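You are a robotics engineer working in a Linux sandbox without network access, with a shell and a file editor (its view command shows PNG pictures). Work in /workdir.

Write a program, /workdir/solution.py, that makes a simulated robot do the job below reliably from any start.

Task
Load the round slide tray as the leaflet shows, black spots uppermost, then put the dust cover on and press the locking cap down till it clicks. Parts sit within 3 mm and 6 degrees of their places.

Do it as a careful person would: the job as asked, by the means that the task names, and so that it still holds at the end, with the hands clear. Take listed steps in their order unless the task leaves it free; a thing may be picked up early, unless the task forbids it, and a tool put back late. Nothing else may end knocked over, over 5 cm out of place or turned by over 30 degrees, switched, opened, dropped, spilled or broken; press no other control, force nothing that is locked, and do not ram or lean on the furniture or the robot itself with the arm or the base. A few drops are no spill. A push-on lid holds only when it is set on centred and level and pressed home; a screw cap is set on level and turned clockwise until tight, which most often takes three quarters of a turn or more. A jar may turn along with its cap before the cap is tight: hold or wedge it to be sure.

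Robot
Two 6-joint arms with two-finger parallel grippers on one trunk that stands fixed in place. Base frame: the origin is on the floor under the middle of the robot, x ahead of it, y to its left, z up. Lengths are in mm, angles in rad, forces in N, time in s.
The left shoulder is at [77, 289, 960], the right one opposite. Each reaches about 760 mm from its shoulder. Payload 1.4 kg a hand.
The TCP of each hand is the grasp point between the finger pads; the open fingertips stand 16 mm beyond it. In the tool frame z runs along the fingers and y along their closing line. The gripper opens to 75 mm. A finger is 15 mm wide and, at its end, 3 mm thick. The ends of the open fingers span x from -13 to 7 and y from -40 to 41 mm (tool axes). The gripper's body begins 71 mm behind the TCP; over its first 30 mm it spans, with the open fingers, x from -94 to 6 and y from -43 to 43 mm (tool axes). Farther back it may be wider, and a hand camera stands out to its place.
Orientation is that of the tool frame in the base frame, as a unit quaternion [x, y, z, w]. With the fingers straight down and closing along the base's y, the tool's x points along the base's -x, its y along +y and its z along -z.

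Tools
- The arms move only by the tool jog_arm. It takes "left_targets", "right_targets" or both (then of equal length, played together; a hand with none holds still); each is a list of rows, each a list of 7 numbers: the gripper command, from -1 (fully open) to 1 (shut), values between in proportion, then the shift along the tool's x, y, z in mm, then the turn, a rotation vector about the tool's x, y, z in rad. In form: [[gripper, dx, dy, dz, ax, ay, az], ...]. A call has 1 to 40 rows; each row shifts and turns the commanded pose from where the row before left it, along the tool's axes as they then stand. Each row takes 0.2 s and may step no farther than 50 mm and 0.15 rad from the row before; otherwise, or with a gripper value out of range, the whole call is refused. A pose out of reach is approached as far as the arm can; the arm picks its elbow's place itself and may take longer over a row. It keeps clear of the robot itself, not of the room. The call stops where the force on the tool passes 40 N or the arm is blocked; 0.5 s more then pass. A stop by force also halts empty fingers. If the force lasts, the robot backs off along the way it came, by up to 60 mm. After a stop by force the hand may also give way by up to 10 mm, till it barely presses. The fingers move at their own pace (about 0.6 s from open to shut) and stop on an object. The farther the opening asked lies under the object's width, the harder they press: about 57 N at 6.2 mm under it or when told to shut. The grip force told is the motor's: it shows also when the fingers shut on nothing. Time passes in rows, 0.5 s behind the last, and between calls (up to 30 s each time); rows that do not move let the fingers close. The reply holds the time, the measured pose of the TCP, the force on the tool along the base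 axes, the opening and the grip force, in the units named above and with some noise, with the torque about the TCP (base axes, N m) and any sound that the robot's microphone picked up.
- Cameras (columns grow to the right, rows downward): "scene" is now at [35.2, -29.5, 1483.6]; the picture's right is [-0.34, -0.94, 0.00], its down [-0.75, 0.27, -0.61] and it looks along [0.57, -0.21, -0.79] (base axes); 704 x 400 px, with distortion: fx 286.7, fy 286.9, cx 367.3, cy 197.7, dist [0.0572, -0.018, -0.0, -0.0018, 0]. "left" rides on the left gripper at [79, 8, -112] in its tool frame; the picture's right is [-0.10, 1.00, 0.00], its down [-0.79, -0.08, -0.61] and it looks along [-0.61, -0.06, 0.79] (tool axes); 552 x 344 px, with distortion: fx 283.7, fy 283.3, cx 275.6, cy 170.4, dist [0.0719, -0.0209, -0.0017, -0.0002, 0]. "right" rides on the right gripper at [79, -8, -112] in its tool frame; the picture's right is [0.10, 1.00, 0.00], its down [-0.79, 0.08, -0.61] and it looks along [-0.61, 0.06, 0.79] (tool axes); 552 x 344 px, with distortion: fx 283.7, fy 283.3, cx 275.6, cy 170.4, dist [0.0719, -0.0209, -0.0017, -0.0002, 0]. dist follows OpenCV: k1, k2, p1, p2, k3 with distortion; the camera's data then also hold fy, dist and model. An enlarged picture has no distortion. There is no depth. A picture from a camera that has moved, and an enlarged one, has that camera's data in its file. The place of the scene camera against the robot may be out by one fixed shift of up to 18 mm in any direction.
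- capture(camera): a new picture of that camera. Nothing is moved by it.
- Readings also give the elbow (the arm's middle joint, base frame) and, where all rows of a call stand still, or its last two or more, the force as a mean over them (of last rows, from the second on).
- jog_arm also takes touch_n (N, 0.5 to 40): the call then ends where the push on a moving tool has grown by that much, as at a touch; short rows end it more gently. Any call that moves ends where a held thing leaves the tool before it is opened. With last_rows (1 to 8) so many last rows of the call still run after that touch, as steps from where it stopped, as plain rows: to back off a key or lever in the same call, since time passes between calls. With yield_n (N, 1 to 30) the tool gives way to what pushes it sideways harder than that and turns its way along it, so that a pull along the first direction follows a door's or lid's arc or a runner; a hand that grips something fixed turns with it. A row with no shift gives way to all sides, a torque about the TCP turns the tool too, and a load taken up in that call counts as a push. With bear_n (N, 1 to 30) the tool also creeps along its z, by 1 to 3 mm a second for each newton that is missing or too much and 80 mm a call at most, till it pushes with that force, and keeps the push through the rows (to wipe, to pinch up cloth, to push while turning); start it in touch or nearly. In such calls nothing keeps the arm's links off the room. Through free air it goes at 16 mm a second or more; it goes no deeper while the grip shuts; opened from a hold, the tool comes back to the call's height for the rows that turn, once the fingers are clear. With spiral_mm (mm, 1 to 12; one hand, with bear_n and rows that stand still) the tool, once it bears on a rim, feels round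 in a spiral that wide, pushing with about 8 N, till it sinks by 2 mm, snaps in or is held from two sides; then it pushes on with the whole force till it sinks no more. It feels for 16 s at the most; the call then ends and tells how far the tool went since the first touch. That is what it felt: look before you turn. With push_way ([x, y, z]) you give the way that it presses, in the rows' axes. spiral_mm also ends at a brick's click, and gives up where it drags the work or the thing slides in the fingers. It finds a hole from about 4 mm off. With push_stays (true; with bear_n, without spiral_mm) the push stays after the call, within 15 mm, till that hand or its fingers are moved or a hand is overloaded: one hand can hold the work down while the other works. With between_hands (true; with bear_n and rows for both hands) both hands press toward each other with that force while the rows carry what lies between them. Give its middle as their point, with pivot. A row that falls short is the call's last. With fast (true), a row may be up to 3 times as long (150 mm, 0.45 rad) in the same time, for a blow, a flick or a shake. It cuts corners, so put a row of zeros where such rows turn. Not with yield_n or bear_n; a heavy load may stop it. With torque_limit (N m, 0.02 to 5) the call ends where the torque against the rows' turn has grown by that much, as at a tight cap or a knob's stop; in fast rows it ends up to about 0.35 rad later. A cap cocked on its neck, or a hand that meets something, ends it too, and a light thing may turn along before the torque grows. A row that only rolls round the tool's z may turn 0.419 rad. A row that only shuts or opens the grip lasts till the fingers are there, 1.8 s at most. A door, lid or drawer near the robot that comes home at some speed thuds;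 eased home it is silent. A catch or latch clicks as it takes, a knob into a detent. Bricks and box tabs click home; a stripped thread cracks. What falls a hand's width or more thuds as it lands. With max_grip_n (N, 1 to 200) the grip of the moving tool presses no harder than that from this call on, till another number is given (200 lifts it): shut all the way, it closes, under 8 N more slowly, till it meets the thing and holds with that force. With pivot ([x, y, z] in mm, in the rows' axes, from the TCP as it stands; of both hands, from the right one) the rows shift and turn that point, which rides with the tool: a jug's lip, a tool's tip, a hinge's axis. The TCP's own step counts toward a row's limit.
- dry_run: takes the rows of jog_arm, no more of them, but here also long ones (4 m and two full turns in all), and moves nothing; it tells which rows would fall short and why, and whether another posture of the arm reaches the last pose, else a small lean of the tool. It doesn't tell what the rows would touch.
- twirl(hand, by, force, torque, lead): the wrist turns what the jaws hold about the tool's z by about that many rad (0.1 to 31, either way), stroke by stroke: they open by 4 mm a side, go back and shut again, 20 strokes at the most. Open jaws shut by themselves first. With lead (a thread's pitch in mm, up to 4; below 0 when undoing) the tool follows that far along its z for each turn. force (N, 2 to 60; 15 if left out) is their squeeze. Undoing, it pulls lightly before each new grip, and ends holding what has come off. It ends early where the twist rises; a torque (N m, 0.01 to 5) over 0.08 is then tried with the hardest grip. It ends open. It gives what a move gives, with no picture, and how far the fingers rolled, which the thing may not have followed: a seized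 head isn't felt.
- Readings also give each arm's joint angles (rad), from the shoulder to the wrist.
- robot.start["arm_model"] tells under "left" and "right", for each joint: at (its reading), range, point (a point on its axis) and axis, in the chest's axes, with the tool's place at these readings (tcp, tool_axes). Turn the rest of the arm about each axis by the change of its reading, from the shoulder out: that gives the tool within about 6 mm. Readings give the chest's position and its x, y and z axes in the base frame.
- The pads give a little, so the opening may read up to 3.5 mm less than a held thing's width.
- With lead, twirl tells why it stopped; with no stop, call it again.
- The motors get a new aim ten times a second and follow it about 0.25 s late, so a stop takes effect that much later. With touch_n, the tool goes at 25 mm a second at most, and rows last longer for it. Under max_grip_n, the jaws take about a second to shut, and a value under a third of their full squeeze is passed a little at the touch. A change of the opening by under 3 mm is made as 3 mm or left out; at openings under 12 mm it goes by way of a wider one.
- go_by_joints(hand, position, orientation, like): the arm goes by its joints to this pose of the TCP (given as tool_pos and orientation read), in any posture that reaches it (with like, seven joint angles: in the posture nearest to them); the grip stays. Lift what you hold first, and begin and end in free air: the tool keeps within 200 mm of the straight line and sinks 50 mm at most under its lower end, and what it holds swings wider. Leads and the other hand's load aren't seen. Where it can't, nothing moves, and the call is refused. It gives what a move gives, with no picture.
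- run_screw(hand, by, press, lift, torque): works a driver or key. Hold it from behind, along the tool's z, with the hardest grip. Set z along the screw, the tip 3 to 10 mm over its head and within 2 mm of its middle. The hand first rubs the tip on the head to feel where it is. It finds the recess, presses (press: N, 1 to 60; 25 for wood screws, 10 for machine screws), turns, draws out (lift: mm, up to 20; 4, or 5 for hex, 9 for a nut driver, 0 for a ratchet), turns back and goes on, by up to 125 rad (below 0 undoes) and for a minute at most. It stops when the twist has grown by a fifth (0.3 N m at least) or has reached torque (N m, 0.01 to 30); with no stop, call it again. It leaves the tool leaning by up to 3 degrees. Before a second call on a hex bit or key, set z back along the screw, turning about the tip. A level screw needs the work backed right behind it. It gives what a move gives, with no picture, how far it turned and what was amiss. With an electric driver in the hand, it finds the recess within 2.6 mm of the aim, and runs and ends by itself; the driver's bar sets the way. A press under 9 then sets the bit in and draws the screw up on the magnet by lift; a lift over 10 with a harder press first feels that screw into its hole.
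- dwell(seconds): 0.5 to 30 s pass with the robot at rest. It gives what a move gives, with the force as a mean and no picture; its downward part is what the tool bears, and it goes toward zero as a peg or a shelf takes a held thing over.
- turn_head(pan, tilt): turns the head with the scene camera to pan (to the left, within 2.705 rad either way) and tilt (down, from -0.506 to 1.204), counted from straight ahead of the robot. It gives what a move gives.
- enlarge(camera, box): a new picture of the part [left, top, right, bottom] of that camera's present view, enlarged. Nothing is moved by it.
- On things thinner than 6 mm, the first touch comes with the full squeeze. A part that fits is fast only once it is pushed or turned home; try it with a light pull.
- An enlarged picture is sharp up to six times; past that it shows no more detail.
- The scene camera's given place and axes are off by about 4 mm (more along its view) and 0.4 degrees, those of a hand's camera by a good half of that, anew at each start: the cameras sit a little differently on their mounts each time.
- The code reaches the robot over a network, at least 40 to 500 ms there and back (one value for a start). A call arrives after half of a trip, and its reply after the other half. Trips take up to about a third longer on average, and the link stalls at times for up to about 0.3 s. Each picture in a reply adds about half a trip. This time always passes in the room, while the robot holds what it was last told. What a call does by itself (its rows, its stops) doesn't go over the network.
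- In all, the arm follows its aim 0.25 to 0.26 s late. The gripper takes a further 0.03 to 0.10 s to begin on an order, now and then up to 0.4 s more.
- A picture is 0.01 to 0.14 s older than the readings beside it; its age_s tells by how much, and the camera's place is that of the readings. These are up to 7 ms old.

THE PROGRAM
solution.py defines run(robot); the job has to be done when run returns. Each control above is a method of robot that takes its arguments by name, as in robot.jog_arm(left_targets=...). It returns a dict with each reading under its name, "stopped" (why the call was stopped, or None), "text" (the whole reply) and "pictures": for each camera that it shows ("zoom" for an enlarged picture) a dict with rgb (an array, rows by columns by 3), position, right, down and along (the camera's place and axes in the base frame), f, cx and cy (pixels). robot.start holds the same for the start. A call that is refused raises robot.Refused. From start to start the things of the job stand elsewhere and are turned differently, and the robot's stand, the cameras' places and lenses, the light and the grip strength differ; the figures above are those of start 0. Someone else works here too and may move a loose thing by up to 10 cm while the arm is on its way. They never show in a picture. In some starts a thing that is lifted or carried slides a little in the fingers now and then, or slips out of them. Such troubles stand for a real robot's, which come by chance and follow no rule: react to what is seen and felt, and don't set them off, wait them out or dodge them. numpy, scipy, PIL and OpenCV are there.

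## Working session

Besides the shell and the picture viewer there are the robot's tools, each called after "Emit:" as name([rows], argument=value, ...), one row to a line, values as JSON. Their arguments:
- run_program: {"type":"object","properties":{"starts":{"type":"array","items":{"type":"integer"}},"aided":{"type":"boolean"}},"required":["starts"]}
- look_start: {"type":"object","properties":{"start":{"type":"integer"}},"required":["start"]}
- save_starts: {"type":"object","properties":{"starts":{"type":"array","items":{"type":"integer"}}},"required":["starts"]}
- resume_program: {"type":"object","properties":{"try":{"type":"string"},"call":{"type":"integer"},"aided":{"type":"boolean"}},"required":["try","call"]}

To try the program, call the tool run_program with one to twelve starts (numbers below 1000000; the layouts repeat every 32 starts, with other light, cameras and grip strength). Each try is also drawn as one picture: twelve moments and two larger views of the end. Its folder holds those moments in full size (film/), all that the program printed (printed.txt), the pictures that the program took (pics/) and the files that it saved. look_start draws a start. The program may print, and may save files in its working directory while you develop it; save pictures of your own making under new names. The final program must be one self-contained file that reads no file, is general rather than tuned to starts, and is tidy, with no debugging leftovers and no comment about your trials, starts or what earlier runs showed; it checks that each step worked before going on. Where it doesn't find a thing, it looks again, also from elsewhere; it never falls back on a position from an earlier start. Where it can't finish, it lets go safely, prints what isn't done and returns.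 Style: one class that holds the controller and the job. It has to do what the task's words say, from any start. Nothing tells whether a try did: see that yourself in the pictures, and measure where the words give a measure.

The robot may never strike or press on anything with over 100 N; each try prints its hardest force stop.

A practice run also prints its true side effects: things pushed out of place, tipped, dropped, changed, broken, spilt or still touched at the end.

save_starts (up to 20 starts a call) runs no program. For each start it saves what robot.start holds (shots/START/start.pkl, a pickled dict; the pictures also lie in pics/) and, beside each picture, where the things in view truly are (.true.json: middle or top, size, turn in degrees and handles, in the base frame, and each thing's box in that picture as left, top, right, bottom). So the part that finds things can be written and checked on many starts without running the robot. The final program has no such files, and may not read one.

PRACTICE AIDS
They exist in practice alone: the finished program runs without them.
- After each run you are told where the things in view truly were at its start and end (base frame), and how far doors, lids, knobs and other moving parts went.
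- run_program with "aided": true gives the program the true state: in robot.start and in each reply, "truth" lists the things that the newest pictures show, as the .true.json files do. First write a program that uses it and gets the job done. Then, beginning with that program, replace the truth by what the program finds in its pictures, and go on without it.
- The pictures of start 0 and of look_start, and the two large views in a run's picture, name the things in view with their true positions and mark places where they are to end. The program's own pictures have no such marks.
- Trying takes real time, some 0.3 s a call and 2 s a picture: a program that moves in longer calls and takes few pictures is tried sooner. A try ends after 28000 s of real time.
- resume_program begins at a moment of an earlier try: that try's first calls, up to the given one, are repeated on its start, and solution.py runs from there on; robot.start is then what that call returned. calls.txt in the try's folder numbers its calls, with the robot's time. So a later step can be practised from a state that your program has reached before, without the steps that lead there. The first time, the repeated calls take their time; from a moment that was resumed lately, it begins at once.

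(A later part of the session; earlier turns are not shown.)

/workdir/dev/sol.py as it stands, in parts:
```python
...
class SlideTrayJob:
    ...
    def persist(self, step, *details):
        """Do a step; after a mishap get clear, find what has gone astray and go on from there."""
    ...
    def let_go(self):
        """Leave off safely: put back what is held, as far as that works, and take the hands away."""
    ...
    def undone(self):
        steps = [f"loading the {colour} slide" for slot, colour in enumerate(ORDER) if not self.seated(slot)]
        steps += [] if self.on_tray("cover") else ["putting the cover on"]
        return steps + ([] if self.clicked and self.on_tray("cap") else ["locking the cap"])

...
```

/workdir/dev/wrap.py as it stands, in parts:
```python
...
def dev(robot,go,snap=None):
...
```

```bash
cd /workdir; cat > solution.py <<'EOF'
import sys; sys.path.insert(0,'/workdir/dev')
from wrap import *
def go(j):
    j.persist(j.lock_cap); print(j.undone()); j.let_go()
def run(robot): dev(robot,go,'/workdir/runs/083_start917987/snap_376_cap.pkl')
EOF
cd dev; sh build.sh; wc -l sol.py; cat wrap.py; cat final.py; cat build.sh
```

```text
1895 sol.py
import sys,pickle,time,copy,traceback; sys.path.insert(0,'/workdir/dev')
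from sol import *
np.set_printoptions(precision=1,suppress=True,linewidth=190)
NAMES={'tray':'round slide tray','cover':'dust cover','cap':'locking cap','rack':'slide sorter',**{c:c+' slide' for c in ORDER}}
class Spy:
    def __init__(s,robot): s.r=robot; s.start=robot.start; s.Refused=robot.Refused; s.n=0; s.truth={}
    def __getattr__(s,name):
        f=getattr(s.r,name)
        def g(**k):
            out=f(**k); s.n+=1
            for t in out.get('truth') or []: s.truth[t['name']]=t
            for line in out['text'].split('\n'):
                if not line.startswith(('clock','left_','right_','chest','head pan','left joints','right joints')) and name not in('capture','enlarge') and line.strip(): print('   TEXT',s.n,line[:400])
            return out
        return g
class Dev(SlideTrayJob):
    verbose=True
    def __init__(s,robot,snap=None):
        s.log=[]
        if snap: s.robot=Spy(robot); s.now=robot.start; s.restore(snap)
        else: super().__init__(Spy(robot))
    def picture(s,camera,box=None):
        v=super().picture(camera,box); v.n=len(s.log); w=copy.copy(v); w.smooth=None; w.layers={}; s.log.append(dict(view=w,tag=' '+camera[0],now={k:x for k,x in s.now.items() if k not in('text','pictures')},marks=[],
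            places={t:s.place(t) for t in HANDS+tuple(s.carrier)},pose0=v.pose.copy(),loaded=list(s.loaded),racked=dict(s.racked),truth=copy.deepcopy(s.robot.truth),snap=s.snap())); return v
    def snap(s): return copy.deepcopy({k:v for k,v in s.__dict__.items() if k not in('log','robot','now','lens','jog')})
    def tag(s,t,**k): s.log[-1]['tag']+=t; s.log[-1].update(k)
    def trace(s,kind,*a):
        if kind=='fit':
            view,thing,fit,model=a; i=view.n; e=s.log[i]; e['view'].pose=view.pose
            e['tag']+=' '+thing; e['marks'].append(project(view,apply(fit.pose,model(apply(inverse(fit.pose),view.pose[:3,3]))[:,:3])))
            d=step_of(inverse(s.place(thing))@fit.pose)
            print(f"#{i} {view.camera} {thing} n={fit.agree} share={fit.share:.2f}",d[:3],d[3:]/DEG)
        elif kind=='settle':
            if s.verbose: print('    settle',a[0],a[1],a[2]/DEG)
        elif kind=='lag':
            if a[0]>18: print('    LAG',round(a[0]))
        elif kind=='surprise':
            if a[1]>20: print('    surprise',a[0],round(a[1]))
        elif kind=='MISHAP':
            print(f"[{s.robot.n}] t={s.now['clock']} MISHAP",*a); s.mark('mishap')
            for c in ('left','right','scene'): s.picture(c)
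        elif kind=='stopped':
            print(f'[{s.robot.n}] STOPPED',s.now['stopped'])
        else: print(f"[{s.robot.n}] t={s.now['clock']}",kind,*[np.round(x,2) if isinstance(x,(float,np.ndarray)) else x for x in a])
    def save(s):
        pickle.dump(s.log,open('log.pkl','wb'))
    def mark(s,name):
        pickle.dump(s.snap()|dict(lens=s.lens),open(f'snap_{s.robot.n}_{name}.pkl','wb')); s.trace('MARK',name)
    def restore(s,path):
        now=s.now; s.lean=0.0; s.__dict__.update(pickle.load(open(path,'rb'))); s.take(now); s.robot.n=int(path.split('snap_')[1].split('_')[0])
    def load(s,slot):
        s.mark(f'slot{slot}'); return super().load(slot)
    def fit_cover(s):
        s.mark('cover'); return super().fit_cover()
    def lock_cap(s):
        s.mark('cap'); return super().lock_cap()
    def cal(s):
        for h in HANDS:
            x=s.state[s.part[h]]; print(h,'off',x[OFFSETS]/DEG,'gain%',x[GAINS]*100,'foot',x[FOOT],'mount',x[MOUNT][:3],x[MOUNT][3:]/DEG)
        print('scene',s.state[s.part['scene']][:3],'table',s.state[s.part['table']])
def dev(robot,go,snap=None):
    out=sys.stdout; sys.stdout=open('trace.txt','w',buffering=1); j=Dev(robot,snap); t0=time.process_time()
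    try:
        go(j)
    except Exception: traceback.print_exc(file=sys.stdout); print(traceback.format_exc()[-300:],file=out)
    finally:
        if j.now['clock']<1e9 and 'released cap' not in open('trace.txt').read():
            for c in ('left','right','scene'): j.picture(c)
        j.cal(); print('cpu',time.process_time()-t0,'clock',j.now['clock'],'calls',j.robot.n,'pics',len(j.log)); j.save(); sys.stdout=out
# builds the self-contained program
import re,sys
s=open('/workdir/dev/sol.py').read()
s=s.replace('''    def trace(self, *args):
        pass

''','')
out=[l for l in s.split('\n') if 'self.trace(' not in l]
s='\n'.join(out)
compile(s,'x','exec')
open(sys.argv[1] if len(sys.argv)>1 else '/workdir/solution.py','w').write(s)
cd /workdir/dev; cat p[0-9]_*.py > sol.py
```

Emit:
resume_program(try="083_start917987", call=376)

```text
start 917987: the program ran to its end; ended at 784 s after 32 calls; force stops 0; side effects: none; picture: runs/085_start917987/film.png
truly, at the start (base frame, mm): round slide tray middle [466.0, -107.0, 784.0], turned 4.0 degrees; blue slide middle [512.0, 143.0, 771.0], turned -89.0 degrees; yellow slide middle [510.0, 251.0, 771.0], turned -89.0 degrees; red slide middle [514.0, 71.0, 771.0], turned -89.0 degrees; white slide middle [508.0, 323.0, 771.0], turned -89.0 degrees; green slide middle [511.0, 215.0, 771.0], turned -89.0 degrees; orange slide middle [513.0, 107.0, 771.0], turned -89.0 degrees; purple slide middle [509.0, 287.0, 771.0], turned -89.0 degrees; pink slide middle [512.0, 179.0, 771.0], turned -89.0 degrees; dust cover middle [447.0, -388.0, 757.0], turned 17.0 degrees; locking cap middle [320.0, -184.0, 750.0], turned -154.0 degrees; black divider middle [395.0, 630.0, 756.0], turned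 -90.0 degrees; front cover middle [485.0, 630.0, 756.0], turned -90.0 degrees; slide sorter middle [511.0, 197.0, 751.0], turned -89.0 degrees; ribbed board middle [485.0, 715.0, 747.0], turned -90.0 degrees; yellow ticket pad middle [398.0, 800.0, 758.0], turned -90.0 degrees
truly, at the end (base frame, mm): round slide tray middle [372.0, -79.0, 784.0], turned 47.0 degrees; blue slide middle [413.0, -118.0, 771.0], turned 47.0 degrees; yellow slide middle [389.0, -134.0, 771.0], turned 17.0 degrees; red slide middle [359.0, -135.0, 771.0], turned -13.0 degrees; white slide middle [334.0, -121.0, 771.0], turned -43.0 degrees; green slide middle [318.0, -96.0, 771.0], turned -73.0 degrees; orange slide middle [316.0, -67.0, 771.0], turned -103.0 degrees; purple slide middle [330.0, -41.0, 771.0], turned -133.0 degrees; pink slide middle [355.0, -25.0, 771.0], turned -163.0 degrees; dust cover middle [371.0, -79.0, 799.0], turned 66.0 degrees; locking cap middle [372.0, -79.0, 827.0], turned -173.0 degrees; black divider middle [395.0, 630.0, 756.0], turned -90.0 degrees; front cover middle [485.0, 630.0, 756.0], turned -90.0 degrees
```

```bash
cd /workdir; ls runs | tail -3; cat runs/085_start917987/printed.txt; cat runs/085_start917987/trace.txt | tail -60
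```

```text
083_start921887
084_start8774
085_start917987
[376] t=720.7 MARK cap
[376] t=720.7 plan cap right 35.0
#0 right cap n=47 share=0.90 [-1.  -2.6  0.1] [ 0. -0. -0.]
#1 right cap n=46 share=0.90 [-0.9  0.8  0.6] [ 0.  -0.1 -0. ]
    settle 22 [-1.4 -0.4  1.8] [-0.3 -0.1  0.1]
    settle 8 [-0.6  0.5 -0.4] [ 0.   0.2 -0. ]
    settle 0 [0.  0.5 0.1] [ 0.3  0.1 -0.1]
[386] t=740.4 gripped cap 24.2
[387] t=741.5 gripped cap 24.2
#2 right tray n=70 share=0.71 [-1.5 -0.9 -0.3] [ 0.2  0.  -0.6]
#2 right cap n=48 share=0.92 [ 1.3 -0.3 -0.7] [-0.7 -0.7  0. ]
    settle 12 [-1.2  0.2 -0.6] [-0.3  0.1  0.4]
    settle 0 [-0.9 -0.1  0.3] [-0.1  0.1 -0.1]
#3 left tray n=143 share=0.84 [-0.2 -0.6  0. ] [-0.2  0.  -0.4]
#3 left cap n=29 share=1.00 [ 2.   0.6 -0.7] [ 0.3 -0.1  0. ]
#4 right tray n=50 share=0.67 [ 0.3  0.3 -0.4] [ 0.2 -0.1 -0.4]
#4 right cap n=48 share=0.92 [ 0.6 -0.1 -0.3] [-0.5 -0.2  0. ]
    settle 5 [-1.1 -0.7  0.8] [-0.1  0.1  0.1]
    settle 0 [-0.4  0.6  0.6] [ 0.1 -0.1 -0.1]
[398] t=763.1 entered 13 [0. 0.] [ 0.5 -0.3  4. ]
    settle 0 [-0.5  0.3 -3.4] [ 0.2 -0.5 -0.2]
#5 right tray n=39 share=0.70 [-0.2  0.1 -0.2] [ 0.1 -0.1 -1.4]
[400] t=764.4 down [0.8 0.2 3.3]
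   TEXT 401 heard: snap
[401] t=766.7 press 12 [-4.5, -3.6, 12.5] [-0.   0.4 -1.7]
#6 right tray n=43 share=0.60 [ 0.3 -0.9  0.2] [ 0.1 -0.1 -2.8]
    surprise 0 29
#6 right cap n=51 share=1.00 [ 0.8  0.3 -1. ] [-0.3  0.2 -0. ]
#7 left tray n=144 share=0.80 [-0.2  1.   0.1] [-0.1 -0.   2.5]
    surprise 0 22
#7 left cap n=51 share=1.00 [-0.2 -0.   0.3] [0.1 0.3 0. ]
[406] t=772.0 released cap [-0.1  0.1 -0.3 -0.1  0.2  0. ]
[]
left off [ 0.6 -0.2  0.5  2.8  2.1 -4.6] gain% [-0.4  0.1 -0.  -0.1 -0.4  0. ] foot [ 0.5 -1.5  1.6] mount [ 0.  -2.5 -1.9] [ 0.2 -0.  -0.1]
right off [ 0.3  0.3  0.3  2.6  0.3 -3.2] gain% [-0.5 -0.   0.2  0.8 -0.1 -0.4] foot [ 4.1  3.6 -1.4] mount [ 0.   0.4 -5.7] [-0.2 -0.2 -0.2]
scene [ -4.1 -12.8   5. ] table [-0.5]
cpu 2.720759969 clock 783.9 calls 408 pics 8
```

```bash
cd /workdir/dev; cat p4_ctrl.py
```

```text
# ---------------------------------------------------------------- controller and job

HANDS = ("left", "right")
OTHER = {"left": "right", "right": "left"}
THINGS = ("tray", "rack", "cover", "cap") + ORDER

# What is estimated for an arm, with its scatter before the first look: the joints' offsets and
# gains, the foot's shift, the camera's shift and turn on its mount, and the tool's play, which
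# changes as the arm moves. SAG is how far each joint gives per mm of lever beyond LEVER.
OFFSETS, GAINS, FOOT, MOUNT, PLAY = slice(0, 6), slice(6, 12), slice(12, 15), slice(15, 21), slice(21, 27)
ARM_DOUBT = np.array([0.015, 0.01, 0.01, 0.03, 0.035, 0.045] + [0.007] * 6 + [8, 5, 2]
                     + [1.7] * 3 + [0.003] * 3 + [0.9] * 3 + [0.003] * 3)
SAG, LEVER = np.array([0, 1.7e-5, 2.1e-5, 5e-5, 0, 0]), np.array([0, 400, 280, 120, 0, 0])
DOUBTS = {"left": ARM_DOUBT, "right": ARM_DOUBT, "scene": [10.0] * 3 + [0.006] * 3, "table": [2.0],
          **{thing: [0.0] * 6 for thing in THINGS}}

# How far a thing may shift and turn in its own frame, by what carries it.
ON_TABLE = np.array([25.0, 25.0, 0, 0, 0, 0.12])
IN_SLOT = np.array([4.0, 0.7, 2.0, 0.03, 0.04, 0.015])
IN_PINCH = np.array([4.0, 0.15, 4.0, 0.006, 0.12, 0.006])
IN_GRIP = np.array([2.5, 2.5, 2.5, 0.04, 0.04, 0])
ON_PIN = np.array([2.0, 2.0, 8.0, 0.04, 0.04, 0])

# The least count and share of edge points that must agree for a thing to count as seen.
SEEN = {"tray": (40, 0.5), "rack": (30, 0.6), "cover": (25, 0.5), "cap": (13, 0.55), **dict.fromkeys(ORDER, (12, 0.5))}

# The height at which a hand crosses the table, and that of the leaflets that stand round the parts.
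CROSSING, LEAFLET_TOP = TABLE + 160, TABLE + 285
COMPASS = radial(np.arange(24) * math.tau / 24)
# Where things are held: a slide in its own frame, the others by height over their foot.
SLIDE_HOLD, HOLDS = np.array([0, 0, 16.0]), {"cover": 28.5, "cap": 13.0, "tray": 75.0}
WIDTHS = {"cover": 2 * KNOB_R, "cap": 2 * CAP_R, "tray": 2 * PIN_R}
# Beyond this distance from an arm a thing is first drawn nearer, by the first of these grips that reaches it:
# tilt in degrees, height, how far short of its middle, least bend of the elbow. A flatter grip reaches
# farther, but must be higher to keep the camera off the table; a short one may squeeze the thing away.
FAR = 660.0
FLAT_GRIPS = {"cover": ((50, 29, -4, 0.7), (55, 29, -4, 0.6), (60, 29, -4, 0.5), (63, 32, -2, 0.42), (66, 36, 0, 0.36)),
              "cap": ((45, 13, 0, 0.6), (50, 13, 0, 0.5), (55, 15, 0, 0.45), (58, 18, 0, 0.4), (61, 22, 0, 0.34),
                      (61, 22, 4, 0.32)),
              "tray": ((50, 75, 0, 0.8), (60, 75, 0, 0.7), (70, 75, 0, 0.5), (75, 77, 0, 0.36))}
# The heights at which the cover and the cap end on the tray.
ON_TRAY = {"cover": 42.0, "cap": 76.0}
# How much more the hand prefers to lean at each attempt of a step, so that what fails again is done in another way.
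LEANS = np.array([0, 0, 12, -10, 24, 6, -18, 32]) * DEG


def name_of(thing):
    return thing + " slide" if thing in ORDER else thing


class SlideTrayJob:
    """Keeps an estimate of the arms and the parts, moves the arms by it, and does the job's steps."""

    def __init__(self, robot):
        self.robot, self.now = robot, robot.start
        self.arms = {hand: make_arm(robot.start, hand) for hand in HANDS}
        self.read, self.clicked, self.margin, self.lean = {}, False, 16.0, 0.0
        self.wood = {camera: [] for camera in (*HANDS, "scene")}
        self.take(robot.start)
        self.aim = dict(self.read)
        self.lead = {hand: np.zeros(6) for hand in HANDS}
        self.jaws = {hand: robot.start[hand + "_width"] for hand in HANDS}
        self.lens = {hand: make_view(robot.start["pictures"][hand]) for hand in HANDS}
        self.mounts = {hand: inverse(self.read[hand]) @ self.lens[hand].pose for hand in HANDS}
        for hand in HANDS:
            self.lens[hand].camera = hand
        ends = np.cumsum([len(doubt) for doubt in DOUBTS.values()])
        self.part = {name: np.arange(end - len(doubt), end) for (name, doubt), end in zip(DOUBTS.items(), ends)}
        self.forget()

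    # ------------------------------------------------------------ the estimate

    def forget(self):
        self.doubt = np.diag(np.concatenate(list(DOUBTS.values())) ** 2)
        self.state = np.zeros(len(self.doubt))
        self.carrier, self.rest, self.freedom, self.origin = {}, {}, {}, {}
        self.ground, self.table, self.home, self.astray = np.abs(COMPASS) @ PLATE_HALF + 60, None, {}, set()

    @property
    def racked(self):
        """The tint of the slide in each slot of the rack that has one."""
        if ORDER[0] not in self.carrier:
            return dict.fromkeys(range(8), "any")
        return {round(self.rest[colour][1, 3] / RACK_PITCH + 3.5): colour
                for colour in ORDER if self.carrier[colour] == "rack"}

    @property
    def loaded(self):
        return [slot for slot, colour in enumerate(ORDER) if self.carrier.get(colour) == "tray"]

    def take(self, reply):
        self.now = reply
        for sound in re.findall("snap|click|pop", str(reply.get("heard"))):
            self.clicked = sound != "pop"
        for hand in HANDS:
            rotation = Rotation.from_quat(reply[hand + "_orientation"]).as_matrix()
            self.read[hand] = frame(reply[hand + "_tool_pos"], rotation)

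    def joints(self, hand):
        return np.array(self.now[hand + "_joint angles"])[JOINTS]

    def correction(self, hand, joints, state):
        """Takes a pose of the tool as it is read to where it truly is."""
        arm, values = self.arms[hand], state[self.part[hand]]
        read, slope = forward(arm, joints)
        error = values[OFFSETS] + values[GAINS] * (joints - arm.at) - SAG * (slope[2] + LEVER)
        return frame(values[FOOT]) @ forward(arm, joints + error)[0] @ inverse(read)

    def place(self, thing, state=None):
        """The true pose of a hand, the table or a thing."""
        state = self.state if state is None else state
        values = state[self.part[thing]]
        if thing == "table":
            return frame(Z * (TABLE + values[0]))
        if thing in HANDS:
            return self.correction(thing, self.joints(thing), state) @ self.read[thing] @ nudge(values[PLAY])
        return self.place(self.carrier[thing], state) @ self.rest[thing] @ nudge(values)

    def spot(self, thing):
        return self.place(thing)[:3, 3]

    def held(self, hand):
        return next((thing for thing, carrier in self.carrier.items() if carrier == hand), None)

    def put(self, thing, carrier, pose, freedom, share=1.0, pivot=(0, 0, 0)):
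        """Believe a thing to have this pose on a carrier, to within a share of its freedom about a pivot."""
        if carrier == "table":
            pose = upright([*pose[:2, 3], self.spot("table")[2]], heading(pose[:3, 0]))
        lever = np.eye(6)
        lever[:3, 3:] = np.cross(pivot, np.eye(3)).T
        self.carrier[thing], self.rest[thing] = carrier, inverse(self.place(carrier)) @ pose
        self.freedom[thing] = lever @ np.diag(freedom ** 2) @ lever.T
        part = self.part[thing]
        self.state[part] = self.doubt[part, :] = self.doubt[:, part] = 0
        self.loosen(thing, share)

    def stand(self, thing, base, target):
        """Believe a thing that a hand has left to stand with this pose on a base, and mark it to be looked for."""
        freedom = IN_SLOT if thing in ORDER else ON_TABLE if base == "table" else ON_PIN
        self.put(thing, base, self.place(base) @ target, freedom, 0.5)
        self.astray.add(thing)

    def lose(self, thing):
        """Believe a thing that has slipped to be in its place on the tray if it was over it, else where it was."""
        target = seat(ORDER.index(thing)) if thing in ORDER else frame(Z * ON_TRAY[thing])
        over = np.linalg.norm((apply(self.place("tray"), target[:3, 3]) - self.spot(thing))[:2]) < 12
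        self.stand(thing, *(("tray", target) if over else self.origin[thing]))

    def loosen(self, thing, share):
        """Allow that a thing has moved by this share of its freedom."""
        self.doubt[np.ix_(self.part[thing], self.part[thing])] += self.freedom[thing] * share ** 2

    def forget_play(self, hand, before):
        step = step_of(inverse(before) @ self.read[hand])
        kept = math.exp(-(np.linalg.norm(step[:3]) + 200 * np.linalg.norm(step[3:])) / 200)
        part = self.part[hand][PLAY]
        self.state[part] *= kept
        self.doubt[part, :] *= kept
        self.doubt[:, part] *= kept
        self.doubt[part, part] += (1 - kept ** 2) * ARM_DOUBT[PLAY] ** 2

    def eye(self, view, state):
        """The true pose of the camera that took the latest picture."""
        values = state[self.part[view.camera]]
        if view.camera == "scene":
            return frame(values[:3]) @ view.read @ frame(rotation=turn(values[3:]))
        return self.place(view.camera, state) @ self.mounts[view.camera] @ nudge(values[MOUNT])

    def sight(self, view, thing, state):
        """A thing's pose in a camera's frame, and how that changes with the estimate."""
        chain = [thing]
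        while chain[-1] in self.carrier:
            chain.append(self.carrier[chain[-1]])
        eye, pose = self.eye(view, state), self.place(thing, state)
        slope = np.zeros((6, len(state)))
        for name in {view.camera, *chain}:
            for i in self.part[name]:
                other = state + 1e-4 * (np.arange(len(state)) == i)
                moved_eye = self.eye(view, other) if name == view.camera else eye
                moved_pose = self.place(thing, other) if name in chain else pose
                slope[:, i] = step_of(inverse(pose) @ eye @ inverse(moved_eye) @ moved_pose) / 1e-4
        return inverse(eye) @ pose, slope

    def learn(self, view, thing, fit):
        """Work a fit into the estimate by an iterated Kalman step; a large surprise means the thing has moved."""
        measured = inverse(view.pose) @ fit.pose
        noise = np.diag([0.8 if view.camera == "scene" else 0.25] * 3 + [0.002 if thing == "tray" else 0.006] * 3) ** 2
        state = self.state
        for _ in range(2):
            seen, slope = self.sight(view, thing, state)
            miss = step_of(inverse(seen) @ measured) + slope @ (state - self.state)
            for share in (0, 0.3, 1, 3) if state is self.state else (0,):
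                self.loosen(thing, share)
                trust = np.linalg.solve(np.eye(6) + fit.firmness @ (slope @ self.doubt @ slope.T + noise), fit.firmness)
                self.trace("surprise", share, miss @ trust @ miss)
                if miss @ trust @ miss < 20:
                    break
            gain = self.doubt @ slope.T @ trust
            state = self.state + gain @ miss
        self.state = state
        self.doubt = self.doubt - gain @ slope @ self.doubt
        self.doubt = (self.doubt + self.doubt.T) / 2
        view.pose = self.eye(view, state)

    def trace(self, *args):
        pass

    # ------------------------------------------------------------ looking

    def picture(self, camera, box=None):
        if box is None:
            view = make_view(self.robot.capture(camera=camera)["pictures"][camera])
        else:
            view = make_view(self.robot.enlarge(camera=camera, box=box)["pictures"]["zoom"])
        view.camera, view.read = camera, view.pose
        view.smooth *= white_balance(self.wood[camera])
        if camera in HANDS:
            self.read[camera] = view.read @ inverse(self.mounts[camera])
        view.pose = self.eye(view, self.state)
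        self.mask(view)
        return view

    def close_up(self, view, points, margin):
        """A new picture of the part of an earlier view that holds these points, no finer than the models."""
        if view.camera in HANDS:
            view.pose = self.eye(view, self.state)
        size, pixels = np.array(view.clear.shape[::-1]), project(view, points)
        scale = view.f[0] / np.linalg.norm(points.mean(0) - view.pose[:3, 3])
        share = max(((np.ptp(pixels, axis=0) + 2 * margin * scale) / size).max(), 0.4 * scale, 1 / 6)
        if share > 0.75:
            return self.picture(view.camera)
        corner = np.clip((pixels.min(0) + pixels.max(0) - share * size) / 2, 0, size * (1 - share))
        return self.picture(view.camera, np.r_[corner, corner + share * size].astype(int).tolist())

    def mask(self, view, sought=None):
        """Mark what the robot's plate, the hands and their loads hide in a picture."""
        view.clear[:] = 1
        for y in np.arange(-10, 10) / 10:
            piece = PLATE + PLATE_HALF * [(x, y + dy, z) for x in (0, 1) for dy in (0, 0.1) for z in (-1, 1)]
            if apply(inverse(view.pose), piece)[:, 2].min() > 5:
                blank(view, piece, 3)
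        for hand in HANDS:
            load, tool = self.held(hand), self.place(hand)
            pieces = [apply(tool, piece) for piece in hand_pieces(max(self.now[hand + "_width"], 3.0))]
            if load and load == sought and hand == view.camera and load != "cover":
                pieces = []
            if load not in (None, sought, "cover"):
                pieces.append(apply(self.place(load), corners(load)))
            for piece in pieces:
                if apply(inverse(view.pose), piece)[:, 2].min() > 5:
                    blank(view, piece, 5 if hand == view.camera else 0 if load == sought == "cap" else 3)

    def outline(self, view, thing):
        """A thing's edge model, less what other things hide."""
        if thing not in ORDER:
            return {"tray": lambda eye: tray_edges(eye, self.loaded), "rack": lambda eye: rack_edges(eye, self.racked),
                    "cover": cover_edges, "cap": cap_edges}[thing]
        back = inverse(self.place(thing))
        others = [back @ self.place(colour) for colour in ORDER if colour != thing]
        to_tray, to_rack = (inverse(back @ self.place(name)) for name in ("tray", "rack"))
        to_tool = inverse(back @ self.place(view.camera)) if self.carrier[thing] == view.camera else None

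        def model(eye):
            edges = slide_edges(eye, thing)
            points = edges[:, :3]
            hidden = (np.abs(apply(to_rack, points)) < [RACK_HALF + 2, 145, RACK_TOP + 2]).all(1)
            for radius, top in ((TRAY_R, RIM_TOP + 1), (HUB_R + 1, HUB_TOP + 1), (PIN_R + 1, PIN_TOP + 1)):
                hidden |= behind_post(apply(to_tray, points), apply(to_tray, eye), radius, top)
            for other in others:
                hidden |= behind_slide(points, eye, other, 1.0)
            if to_tool is not None:
                hidden |= (apply(to_tool, points) @ [0.85, 0, 0.53]) < 15
            return edges[~hidden]
        return model

    def measure(self, view, thing):
        """Fit a thing to a picture near where it is believed to be.

        Gives True if it is seen there, False if it isn't, and None if too little of it could be in sight.
< truncated lines 282-379 >
...oject(view, grid)) > 0.78)
        patches = cv2.connectedComponents(cv2.morphologyEx(wood, cv2.MORPH_OPEN, np.ones((3, 3))))[1]
        points, patches = grid[patches > 0], patches[patches > 0]
        points = [points[np.isin(patches, patches[self.room(points) < 20])]]
        points += [self.spot(thing) + 0.8 * corners(thing)[-1, 0] * COMPASS for thing in self.home]
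        self.table = cv2.convexHull(np.float32(np.vstack(points)[:, :2]))

    def to_brink(self, point):
        """How far a point lies inside the table's outline."""
        return cv2.pointPolygonTest(self.table, point[:2].tolist(), True)

    def sort_rack(self, view):
        """Tell the slides in the rack apart, or check those that are known."""
        rack = self.place("rack")
        if "any" not in self.racked.values():
            return all(slide_shows(view, rack @ berth(i), colour) > 0.45 for i, colour in self.racked.items())
        table = np.array([[slide_shows(view, rack @ berth(i), colour) for colour in ORDER] for i in range(8)])
        slots, colours = linear_sum_assignment(-table)
        if table[slots, colours].min() < 0.55:
            return False
        for i, k in zip(slots, colours):
            self.put(ORDER[k], "rack", rack @ berth(i), IN_SLOT, 0.4)
        return True

    def find(self, thing):
        """Find a thing with the scene camera, first near where it was, or failing that with the hands' cameras."""
        self.trace("find", thing)
        squares = [(np.r_[self.spot(thing)[:2], TABLE], 200)] if thing in self.carrier else []
        squares += [] if thing in ORDER else [(np.array([450, 0, TABLE]), 640)]
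        self.park()
        for (centre, half), (pan, tilt) in itertools.product(squares, ((0.0, 1.0), (-0.5, 1.1), (0.5, 1.1))):
            self.take(self.robot.turn_head(pan=pan, tilt=tilt))
            spot = self.seek(thing, self.picture("scene"), centre, half)
            if spot is not None:
                return spot
        centre, half = squares[0]
        for hand in HANDS:
            foot = self.arms[hand].points[0]
            for point in (centre, np.r_[foot[:2] + [380, 0], TABLE], np.r_[foot[:2] * [1, 1.4] + [160, 0], TABLE]):
                pose = self.viewpoint(hand, point, 400)
                if pose is not None:
                    self.reach(hand, pose)
                    spot = self.seek(thing, self.picture(hand), centre, half)
                    if spot is not None:
                        return spot
            self.park(hand)
        raise RuntimeError(f"the {name_of(thing)} was not found")

    def inspect(self, hand, thing, swing=0.0, tilt=20 * DEG, distance=260):
        """Take a hand's camera to a thing on the table, if it can get a view of it, and check it."""
        for more in (0, 70, 140):
            pose = self.viewpoint(hand, self.spot(thing) + Z * 20, distance + more, swing, tilt, thing)
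            if pose is not None:
                self.reach(hand, pose)
                return self.check(hand, thing)

    # ------------------------------------------------------------ choosing poses

    def command(self, hand, pose, guess=None):
        """The pose to read and the joint angles at which the tool truly has this pose; no angles if out of reach."""
        joints = solve_joints(self.arms[hand], pose, guess)
        if joints is None:
            return inverse(self.correction(hand, self.joints(hand), self.state)) @ pose, None
        read = inverse(self.correction(hand, joints, self.state)) @ pose
        return read, solve_joints(self.arms[hand], read, joints)

    def pressing(self, hand, pose, force):
        """The pose to aim at so that the tool, held up in a pose near its present one, pushes down with this force.

        The wrist is so soft that an aim which merely lies lower pushes along the fingers instead.
        """
        arm, joints = self.arms[hand], self.joints(hand)
        tool, slope = forward(arm, joints)
        return pose @ inverse(tool) @ forward(arm, joints - force * slope[2] / STIFFNESS)[0]

    def room(self, points, but=None):
        """How far each of these points is from the things on the table and on the tray."""
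        things = [thing for thing, carrier in self.carrier.items()
                  if carrier in ("table", "tray") and but not in (thing, carrier)]
        return np.min([distance_to(thing, apply(inverse(self.place(thing)), points)) for thing in things]
                      + [np.full(len(points), np.inf)], axis=0)

    def reachable(self, hand, *poses, slack=0.1, bend=0.55, low=False, but=None):
        """Whether the arm has these poses clear of everything, with this slack in its joints and bend in its elbow.

        A low pose may have the hand's camera just over the table. Under the height of the leaflets,
        which lean away from the parts, the hand has to stay over the free ground.
        """
        for pose in poses:
            balls, radii = apply(pose, HAND_BALLS[:, :3]), HAND_BALLS[:, 3]
            heights = balls[:, 2] - TABLE
            to_edge = (self.ground - balls @ COMPASS.T).min(1)
            to_leaflets = np.maximum(to_edge + 0.25 * heights, balls[:, 2] - LEAFLET_TOP)
            to_plate = np.linalg.norm(from_plate(balls), axis=1)
            to_rest = np.min([heights + 15 * low, self.room(balls, but), to_plate], axis=0)
            if (to_leaflets < radii).any() or (to_rest - radii)[2:].min() < 6:
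                return False
        return all(self.in_range(hand, pose, slack, bend) for pose in poses)

    def in_range(self, hand, pose, slack, bend):
        """Whether the joints allow a pose, and the robot's own guard against touching itself does."""
        arm, (read, joints) = self.arms[hand], self.command(hand, pose)
        if joints is None or joints[2] < bend:
            return False
        if np.minimum(joints - arm.limits[:, 0], arm.limits[:, 1] - joints).min() < slack:
            return False
        balls = apply(read, HAND_BALLS[:, :3])
        to_foot = np.linalg.norm((balls - arm.points[0])[:, :2], axis=1) - 50 - HAND_BALLS[:, 3]
        to_plate = np.linalg.norm(from_plate(apply(read, HAND_SKIN)), axis=1)
        return min(to_foot.min(), to_plate.min()) >= self.margin + 50 * slack

    def bearing(self, hand, point):
        return heading(point - self.arms[hand].points[0])

    def outward(self, hand, point):
        return radial(np.array(self.bearing(hand, point)))

    def distance(self, hand, thing):
        return np.linalg.norm((self.spot(thing) - self.arms[hand].points[0])[:2])

    def nearest(self, thing):
        return sorted(HANDS, key=lambda hand: self.distance(hand, thing))

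    def gap(self, hand, pose):
        """How far a hand with this pose is from the other arm."""
        return hand_gap(pose, self.place(OTHER[hand]), self.now[OTHER[hand] + "_elbow"])

    def hidden(self, thing, hand, pose):
        """Whether something stands between a thing on the table and the camera of a hand with this pose."""
        if self.carrier.get(thing) != "table":
            return False
        line = np.linspace(self.spot(thing) + Z * 10, apply(pose, self.mounts[hand][:3, 3]), 20)
        return self.room(line, thing).min() < CAP_R

    def viewpoint(self, hand, point, distance, swing=0.0, tilt=20 * DEG, thing=None):
        """A pose whose camera has this point in the clear part of its picture, or None.

        The hand must get there without nearing the other arm, and nothing may hide the thing, if one is given.
        """
        here, target = self.place(hand), apply(self.mounts[hand], unit(np.array([0, -0.3, 1])) * distance)
        ways = [(a, b) for a in np.arange(-90, 91, 15) * DEG for b in np.arange(-30, 51, 10) * DEG]
        for other_swing, other_tilt in sorted(ways, key=lambda way: abs(way[0] - swing) + 1.2 * abs(way[1] - tilt)):
            rotation = pointing(self.bearing(hand, point) + other_swing, other_tilt)
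            pose = frame(point - rotation @ target, rotation)
            if pose[2, 3] > TABLE + 95 and self.gap(hand, pose) > 110 and not self.hidden(thing, hand, pose):
                passing = min(self.gap(hand, between(here, pose, share)) for share in (0.25, 0.5, 0.75))
                if passing > 50 and self.reachable(hand, pose):
                    return pose
        return None

    # ------------------------------------------------------------ moving

    def jog(self, hand, poses, rest=2, **options):
        """Play commanded poses as rows; breaks off the step if the arm stops or falls short, or a load is lost."""
        rows, before, short = [], self.read[hand], 0.0
        for pose in poses + [None] * rest:
            start = self.aim[hand]
            pose = start if pose is None else pose
            step = step_of(inverse(start) @ pose)
            count = int(max(np.linalg.norm(step[:3]) / 48, np.linalg.norm(step[3:]) / 0.145)) + 1
            for share in np.arange(1, count + 1) / count:
                stop = between(start, pose, share)
                rows.append([np.clip(1 - self.jaws[hand] / 37.5, -1, 1), *step_of(inverse(self.aim[hand]) @ stop)])
                self.aim[hand] = stop
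        for first in range(0, len(rows), 40):
            targets = {hand + "_targets": np.round(rows[first:first + 40], 6).tolist()}
            self.take(self.robot.jog_arm(**targets, **options))
            if self.now["stopped"] or "out of reach" in self.now["text"]:
                self.trace("stopped", self.now["stopped"])
                short = apart(self.aim[hand], self.read[hand])
                self.aim[hand], self.lead[hand] = self.read[hand], np.zeros(6)
                break
        self.forget_play(hand, before)
        for side in HANDS:
            load = self.held(side)
            if load and self.now[side + "_width"] < (0.8 if load in ORDER else 10):
                self.lose(load)
                raise InterruptedError(f"the {name_of(load)} slipped out of the {side} hand")
        if self.now["stopped"]:
            raise InterruptedError(f"the {hand} arm was stopped: {self.now['stopped']}")
        guarded = "robot's body" in self.now["text"]
        if poses and (short > 20 or guarded):
            self.margin += 4 * guarded
            raise InterruptedError(f"the {hand} arm fell short")

    def move(self, hand, *poses, pace=12.0, **options):
        """Take the tool in straight lines through these true poses."""
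        way, last, lead = [], self.aim[hand], self.lead[hand]
        for pose in poses:
            goal = frame(lead[:3]) @ self.command(hand, pose, self.joints(hand))[0] @ frame(rotation=turn(lead[3:]))
            way += [between(last, goal, share) for share in eased(int(apart(last, goal) / pace) + 1)]
            last = goal
        self.jog(hand, way, **options)

    def reach(self, hand, pose, pace=32.0):
        """Cross the table to a true pose: up, over by the joints' way, and down."""
        arm, here = self.arms[hand], self.place(hand)
        stops = [pose]
        if np.linalg.norm((pose - here)[:2, 3]) > 40:
            first, last = (raised(end, max(0, CROSSING - end[2, 3])) for end in (here, pose))
            middle = between(first, last, 0.5)
            stops = [stop for stop in (first, middle, last) if self.reachable(hand, stop, slack=0.03, bend=0.4)] + stops
        joints = [solve_joints(arm, self.aim[hand], self.joints(hand))]
        joints += [self.command(hand, stop)[1] for stop in stops]
        if joints[-1] is None:
            raise InterruptedError(f"a pose is out of the {hand} arm's reach")
        joints = np.array([self.joints(hand) if angles is None else angles for angles in joints])
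        lengths = [apart(forward(arm, a)[0], forward(arm, b)[0], 330) + 0.01 for a, b in zip(joints, joints[1:])]
        marks = np.r_[0, np.cumsum(np.maximum(lengths, 250 * np.abs(np.diff(joints, axis=0)).max(1)))]
        way = [forward(arm, [np.interp(share * marks[-1], marks, column) for column in joints.T])[0]
               for share in eased(int(marks[-1] / pace) + 1)]
        self.lead[hand] = np.zeros(6)
        self.jog(hand, way, rest=3)
        self.trace("lag", apart(self.aim[hand], self.read[hand]))
        if 7 < apart(self.aim[hand], self.read[hand]) < 60:
            self.realign(hand)
        if apart(self.aim[hand], self.read[hand]) > 35:
            self.aim[hand] = self.read[hand]
            raise InterruptedError(f"the {hand} arm did not arrive")

    def realign(self, hand):
        """Command the aim outright: rows are relative, and a stop or a shortfall moves the pose they start from."""
        aim = self.aim[hand]
        with contextlib.suppress(self.robot.Refused):
            self.take(self.robot.go_by_joints(
                hand=hand, position=aim[:3, 3].tolist(), like=list(self.now[hand + "_joint angles"]),
                orientation=Rotation.from_matrix(aim[:3, :3]).as_quat().tolist()))
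        self.trace("realigned", hand, apart(self.aim[hand], self.read[hand]))

    def settle(self, hand, pose, within, gaps=(14, 6), point=PINCH, back=Z, twist=0.022):
        """Bring a point of the tool to where the pose has it, within (across, closing line, height).

        The tool trails its command by the joints' friction, which stays alike while they keep their
        direction; so it halts at these gaps before the pose to learn how far the command must lead.
        """
        across = unit(np.cross(pose[:3, 1], Z))
        axes = np.array([across, np.cross(Z, across), Z])
        for gap in (*gaps, 0):
            goal = frame(back * gap) @ pose
            for _ in range(4):
                self.move(hand, goal, rest=1)
                tool = self.place(hand)
                miss = axes @ (apply(goal, point) - apply(tool, point))
                lean = turn_of(tool[:3, :3].T @ goal[:3, :3])
                self.trace("settle", gap, miss, lean)
                if not gap and np.all(np.abs(miss) <= within) and np.linalg.norm(lean) < twist:
                    return
                mend = np.clip(miss, -8, 8) * (1 if gap else np.abs(miss) > np.array(within) * 0.6)
                shift = mend @ axes - tool[:3, :3] @ np.cross(lean, point)
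                self.lead[hand] = self.lead[hand] + 0.75 * np.r_[shift, lean]
                if gap and np.linalg.norm(miss[:2]) < 7:
                    break

    def grip(self, hand, width, force=200):
        self.jaws[hand] = width
        self.jog(hand, [], rest=1, max_grip_n=force)
        return self.now[hand + "_width"]

    def park(self, *hands):
        """Take hands (by default both) up and aside, out of the scene camera's way."""
        for hand in hands or HANDS:
            azimuth = (50 if hand == "left" else -50) * DEG
            foot = self.arms[hand].points[0] * [1, 1, 0]
            pose = frame(foot + 230 * radial(np.array(azimuth)) + Z * (TABLE + 330), pointing(azimuth, 30 * DEG))
            if np.linalg.norm(self.spot(hand) - pose[:3, 3]) > 25:
                self.reach(hand, pose)
```

```bash
cd /workdir/dev; sed -n 278,382p p4_ctrl.py
```

```text
    def measure(self, view, thing):
        """Fit a thing to a picture near where it is believed to be.

        Gives True if it is seen there, False if it isn't, and None if too little of it could be in sight.
        """
        self.mask(view, thing)
        model, (seen, slope) = self.outline(view, thing), self.sight(view, thing, self.state)
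        if in_sight(view, apply(self.place(thing), model(inverse(seen)[:3, 3])[:, :3])).sum() < 1.4 * SEEN[thing][0]:
            self.trace("out of sight", thing)
            return None
        spread = slope @ self.doubt @ slope.T + self.freedom[thing] / 2 + np.diag([0.6] * 3 + [0.004] * 3) ** 2
        fit = match(view, self.place(thing), model, spread)
        if thing == "rack" and fit.share < 0.8:  # its slides may lean, so go by its slots alone
            self.trace("slots", fit.share)
            fit = match(view, fit.pose, lambda eye: rack_edges(eye, self.racked, False), spread, 0)
        self.trace("fit", view, thing, fit, model)
        if fit.share < SEEN[thing][1]:
            return False
        if fit.agree < SEEN[thing][0]:
            return None
        if thing == "tray" and self.carrier.get("cover", "table") == "table":
            steps = tray_steps(view, fit.pose, self.loaded)
            if steps:
                self.trace("steps", steps)
                fit = match(view, fit.pose @ upright(0 * Z, steps * PITCH), model, spread)
                self.put(thing, "table", fit.pose, ON_TABLE)
                if fit.share < SEEN[thing][1]:
                    return False
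        self.learn(view, thing, fit)
        self.astray.discard(thing)
        if thing == "tray" and len(self.wood[view.camera]) < 200:
            self.sample_wood(view)
        return True

    def sample_wood(self, view):
        """Note the colours of the table round the tray, by which a camera's colour cast is undone."""
        eye, points = apply(inverse(self.place("tray")), view.pose[:3, 3]), ring(115, 0, 144)
        points = apply(self.place("tray"), points[~behind_post(points, eye, TRAY_R + 4, RIM_TOP + 3)])
        self.wood[view.camera].extend(sample(view.rgb, project(view, points))[in_sight(view, points)])

    def look(self, hand, *things):
        """Measure these things in one picture of a hand's camera; gives the first that is missing, if any."""
        points = np.vstack([apply(self.place(thing), corners(thing)) for thing in things])
        view = self.close_up(self.lens[hand], points, 25)
        return next((thing for thing in things if self.measure(view, thing) is False), None)

    def check(self, hand, *things):
        """Look at these things; break off the step if one that isn't in a hand has gone, or the first has moved far."""
        before = self.spot(things[0])
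        missing = self.look(hand, *things)
        if missing and self.carrier[missing] not in HANDS:
            self.astray.update({missing, self.carrier[missing]} - {"table"})
            raise InterruptedError(f"the {name_of(missing)} is not where it was")
        if np.linalg.norm(self.spot(things[0]) - before) > 30:
            raise InterruptedError(f"the {things[0]} was moved")

    def seek(self, thing, view, centre, half):
        """Look for a thing in its place on another; else search a square of the table and check close-ups.

        Gives the thing's place by that camera's own data, or None.
        """
        base = self.carrier.get(thing, "table")
        if base != "table":
            close = self.close_up(view, apply(self.place(base), corners(base)), 40)
            if self.measure(close, base) and self.measure(close, thing):
                return self.spot(thing)
        if thing in ORDER:
            return None
        covered = thing == "tray" and self.carrier.get("cover") == "tray"
        parts, yaws = pattern("covered tray" if covered else thing, self.racked)
        if thing == "tray" and thing in self.carrier:
            yaws = [heading(self.place(thing)[:3, 0])]
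        taken = [self.spot(name) for name in ("tray", "cover") if self.carrier.get(name) == "table" and name != thing]
        for guess in search(view, parts, yaws, centre, half, 5):
            if any(np.linalg.norm((guess[:3, 3] - spot)[:2]) < TRAY_R for spot in taken):
                continue
            close = self.close_up(view, apply(guess, corners(thing)), 70)
            for pose in search(close, parts, yaws, guess[:3, 3], 50, 3, 2.0):
                for yaw in (0, 10, -10) if thing == "tray" else (0,):
                    saved = copy.deepcopy((self.state, self.doubt, self.rest, self.carrier, self.freedom, self.astray))
                    self.put(thing, "table", pose @ upright(0 * Z, yaw * DEG), ON_TABLE, 0.3)
                    if self.measure(close, thing) and (thing != "rack" or self.sort_rack(close)):
                        self.note_ground(thing)
                        return apply(close.read @ inverse(close.pose), self.spot(thing))
                    self.state, self.doubt, self.rest, self.carrier, self.freedom, self.astray = saved
                    close.pose = self.eye(close, self.state)
        return None

    def note_ground(self, thing):
        """Note where a thing was found; the table round it and from there to the robot counts as free."""
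        pose = self.place(thing)
        front = math.copysign(150, inverse(pose)[0, 3]) * X
        points = [berth(i)[:3, 3] + shift for i in (0, 7) for shift in (0, front)] if thing == "rack" else [0 * Z]
        self.ground = np.maximum(self.ground, (apply(pose, points) @ COMPASS.T).max(0) + 100)
        self.home[thing] = pose[:3, 3]

    def outline_table(self):
        """Note how far the table surely reaches: the hull of the things on it and of the wood that adjoins them."""
        self.take(self.robot.turn_head(pan=0.0, tilt=1.0))
        view = self.picture("scene")
        grid = np.stack(np.meshgrid(np.arange(0, 1100, 5), np.arange(-800, 800, 5), [TABLE]), -1)[:, :, 0]
        wood = np.uint8(sample(layer(view, "wood"), project(view, grid)) > 0.78)
        patches = cv2.connectedComponents(cv2.morphologyEx(wood, cv2.MORPH_OPEN, np.ones((3, 3))))[1]
        points, patches = grid[patches > 0], patches[patches > 0]
        points = [points[np.isin(patches, patches[self.room(points) < 20])]]
```

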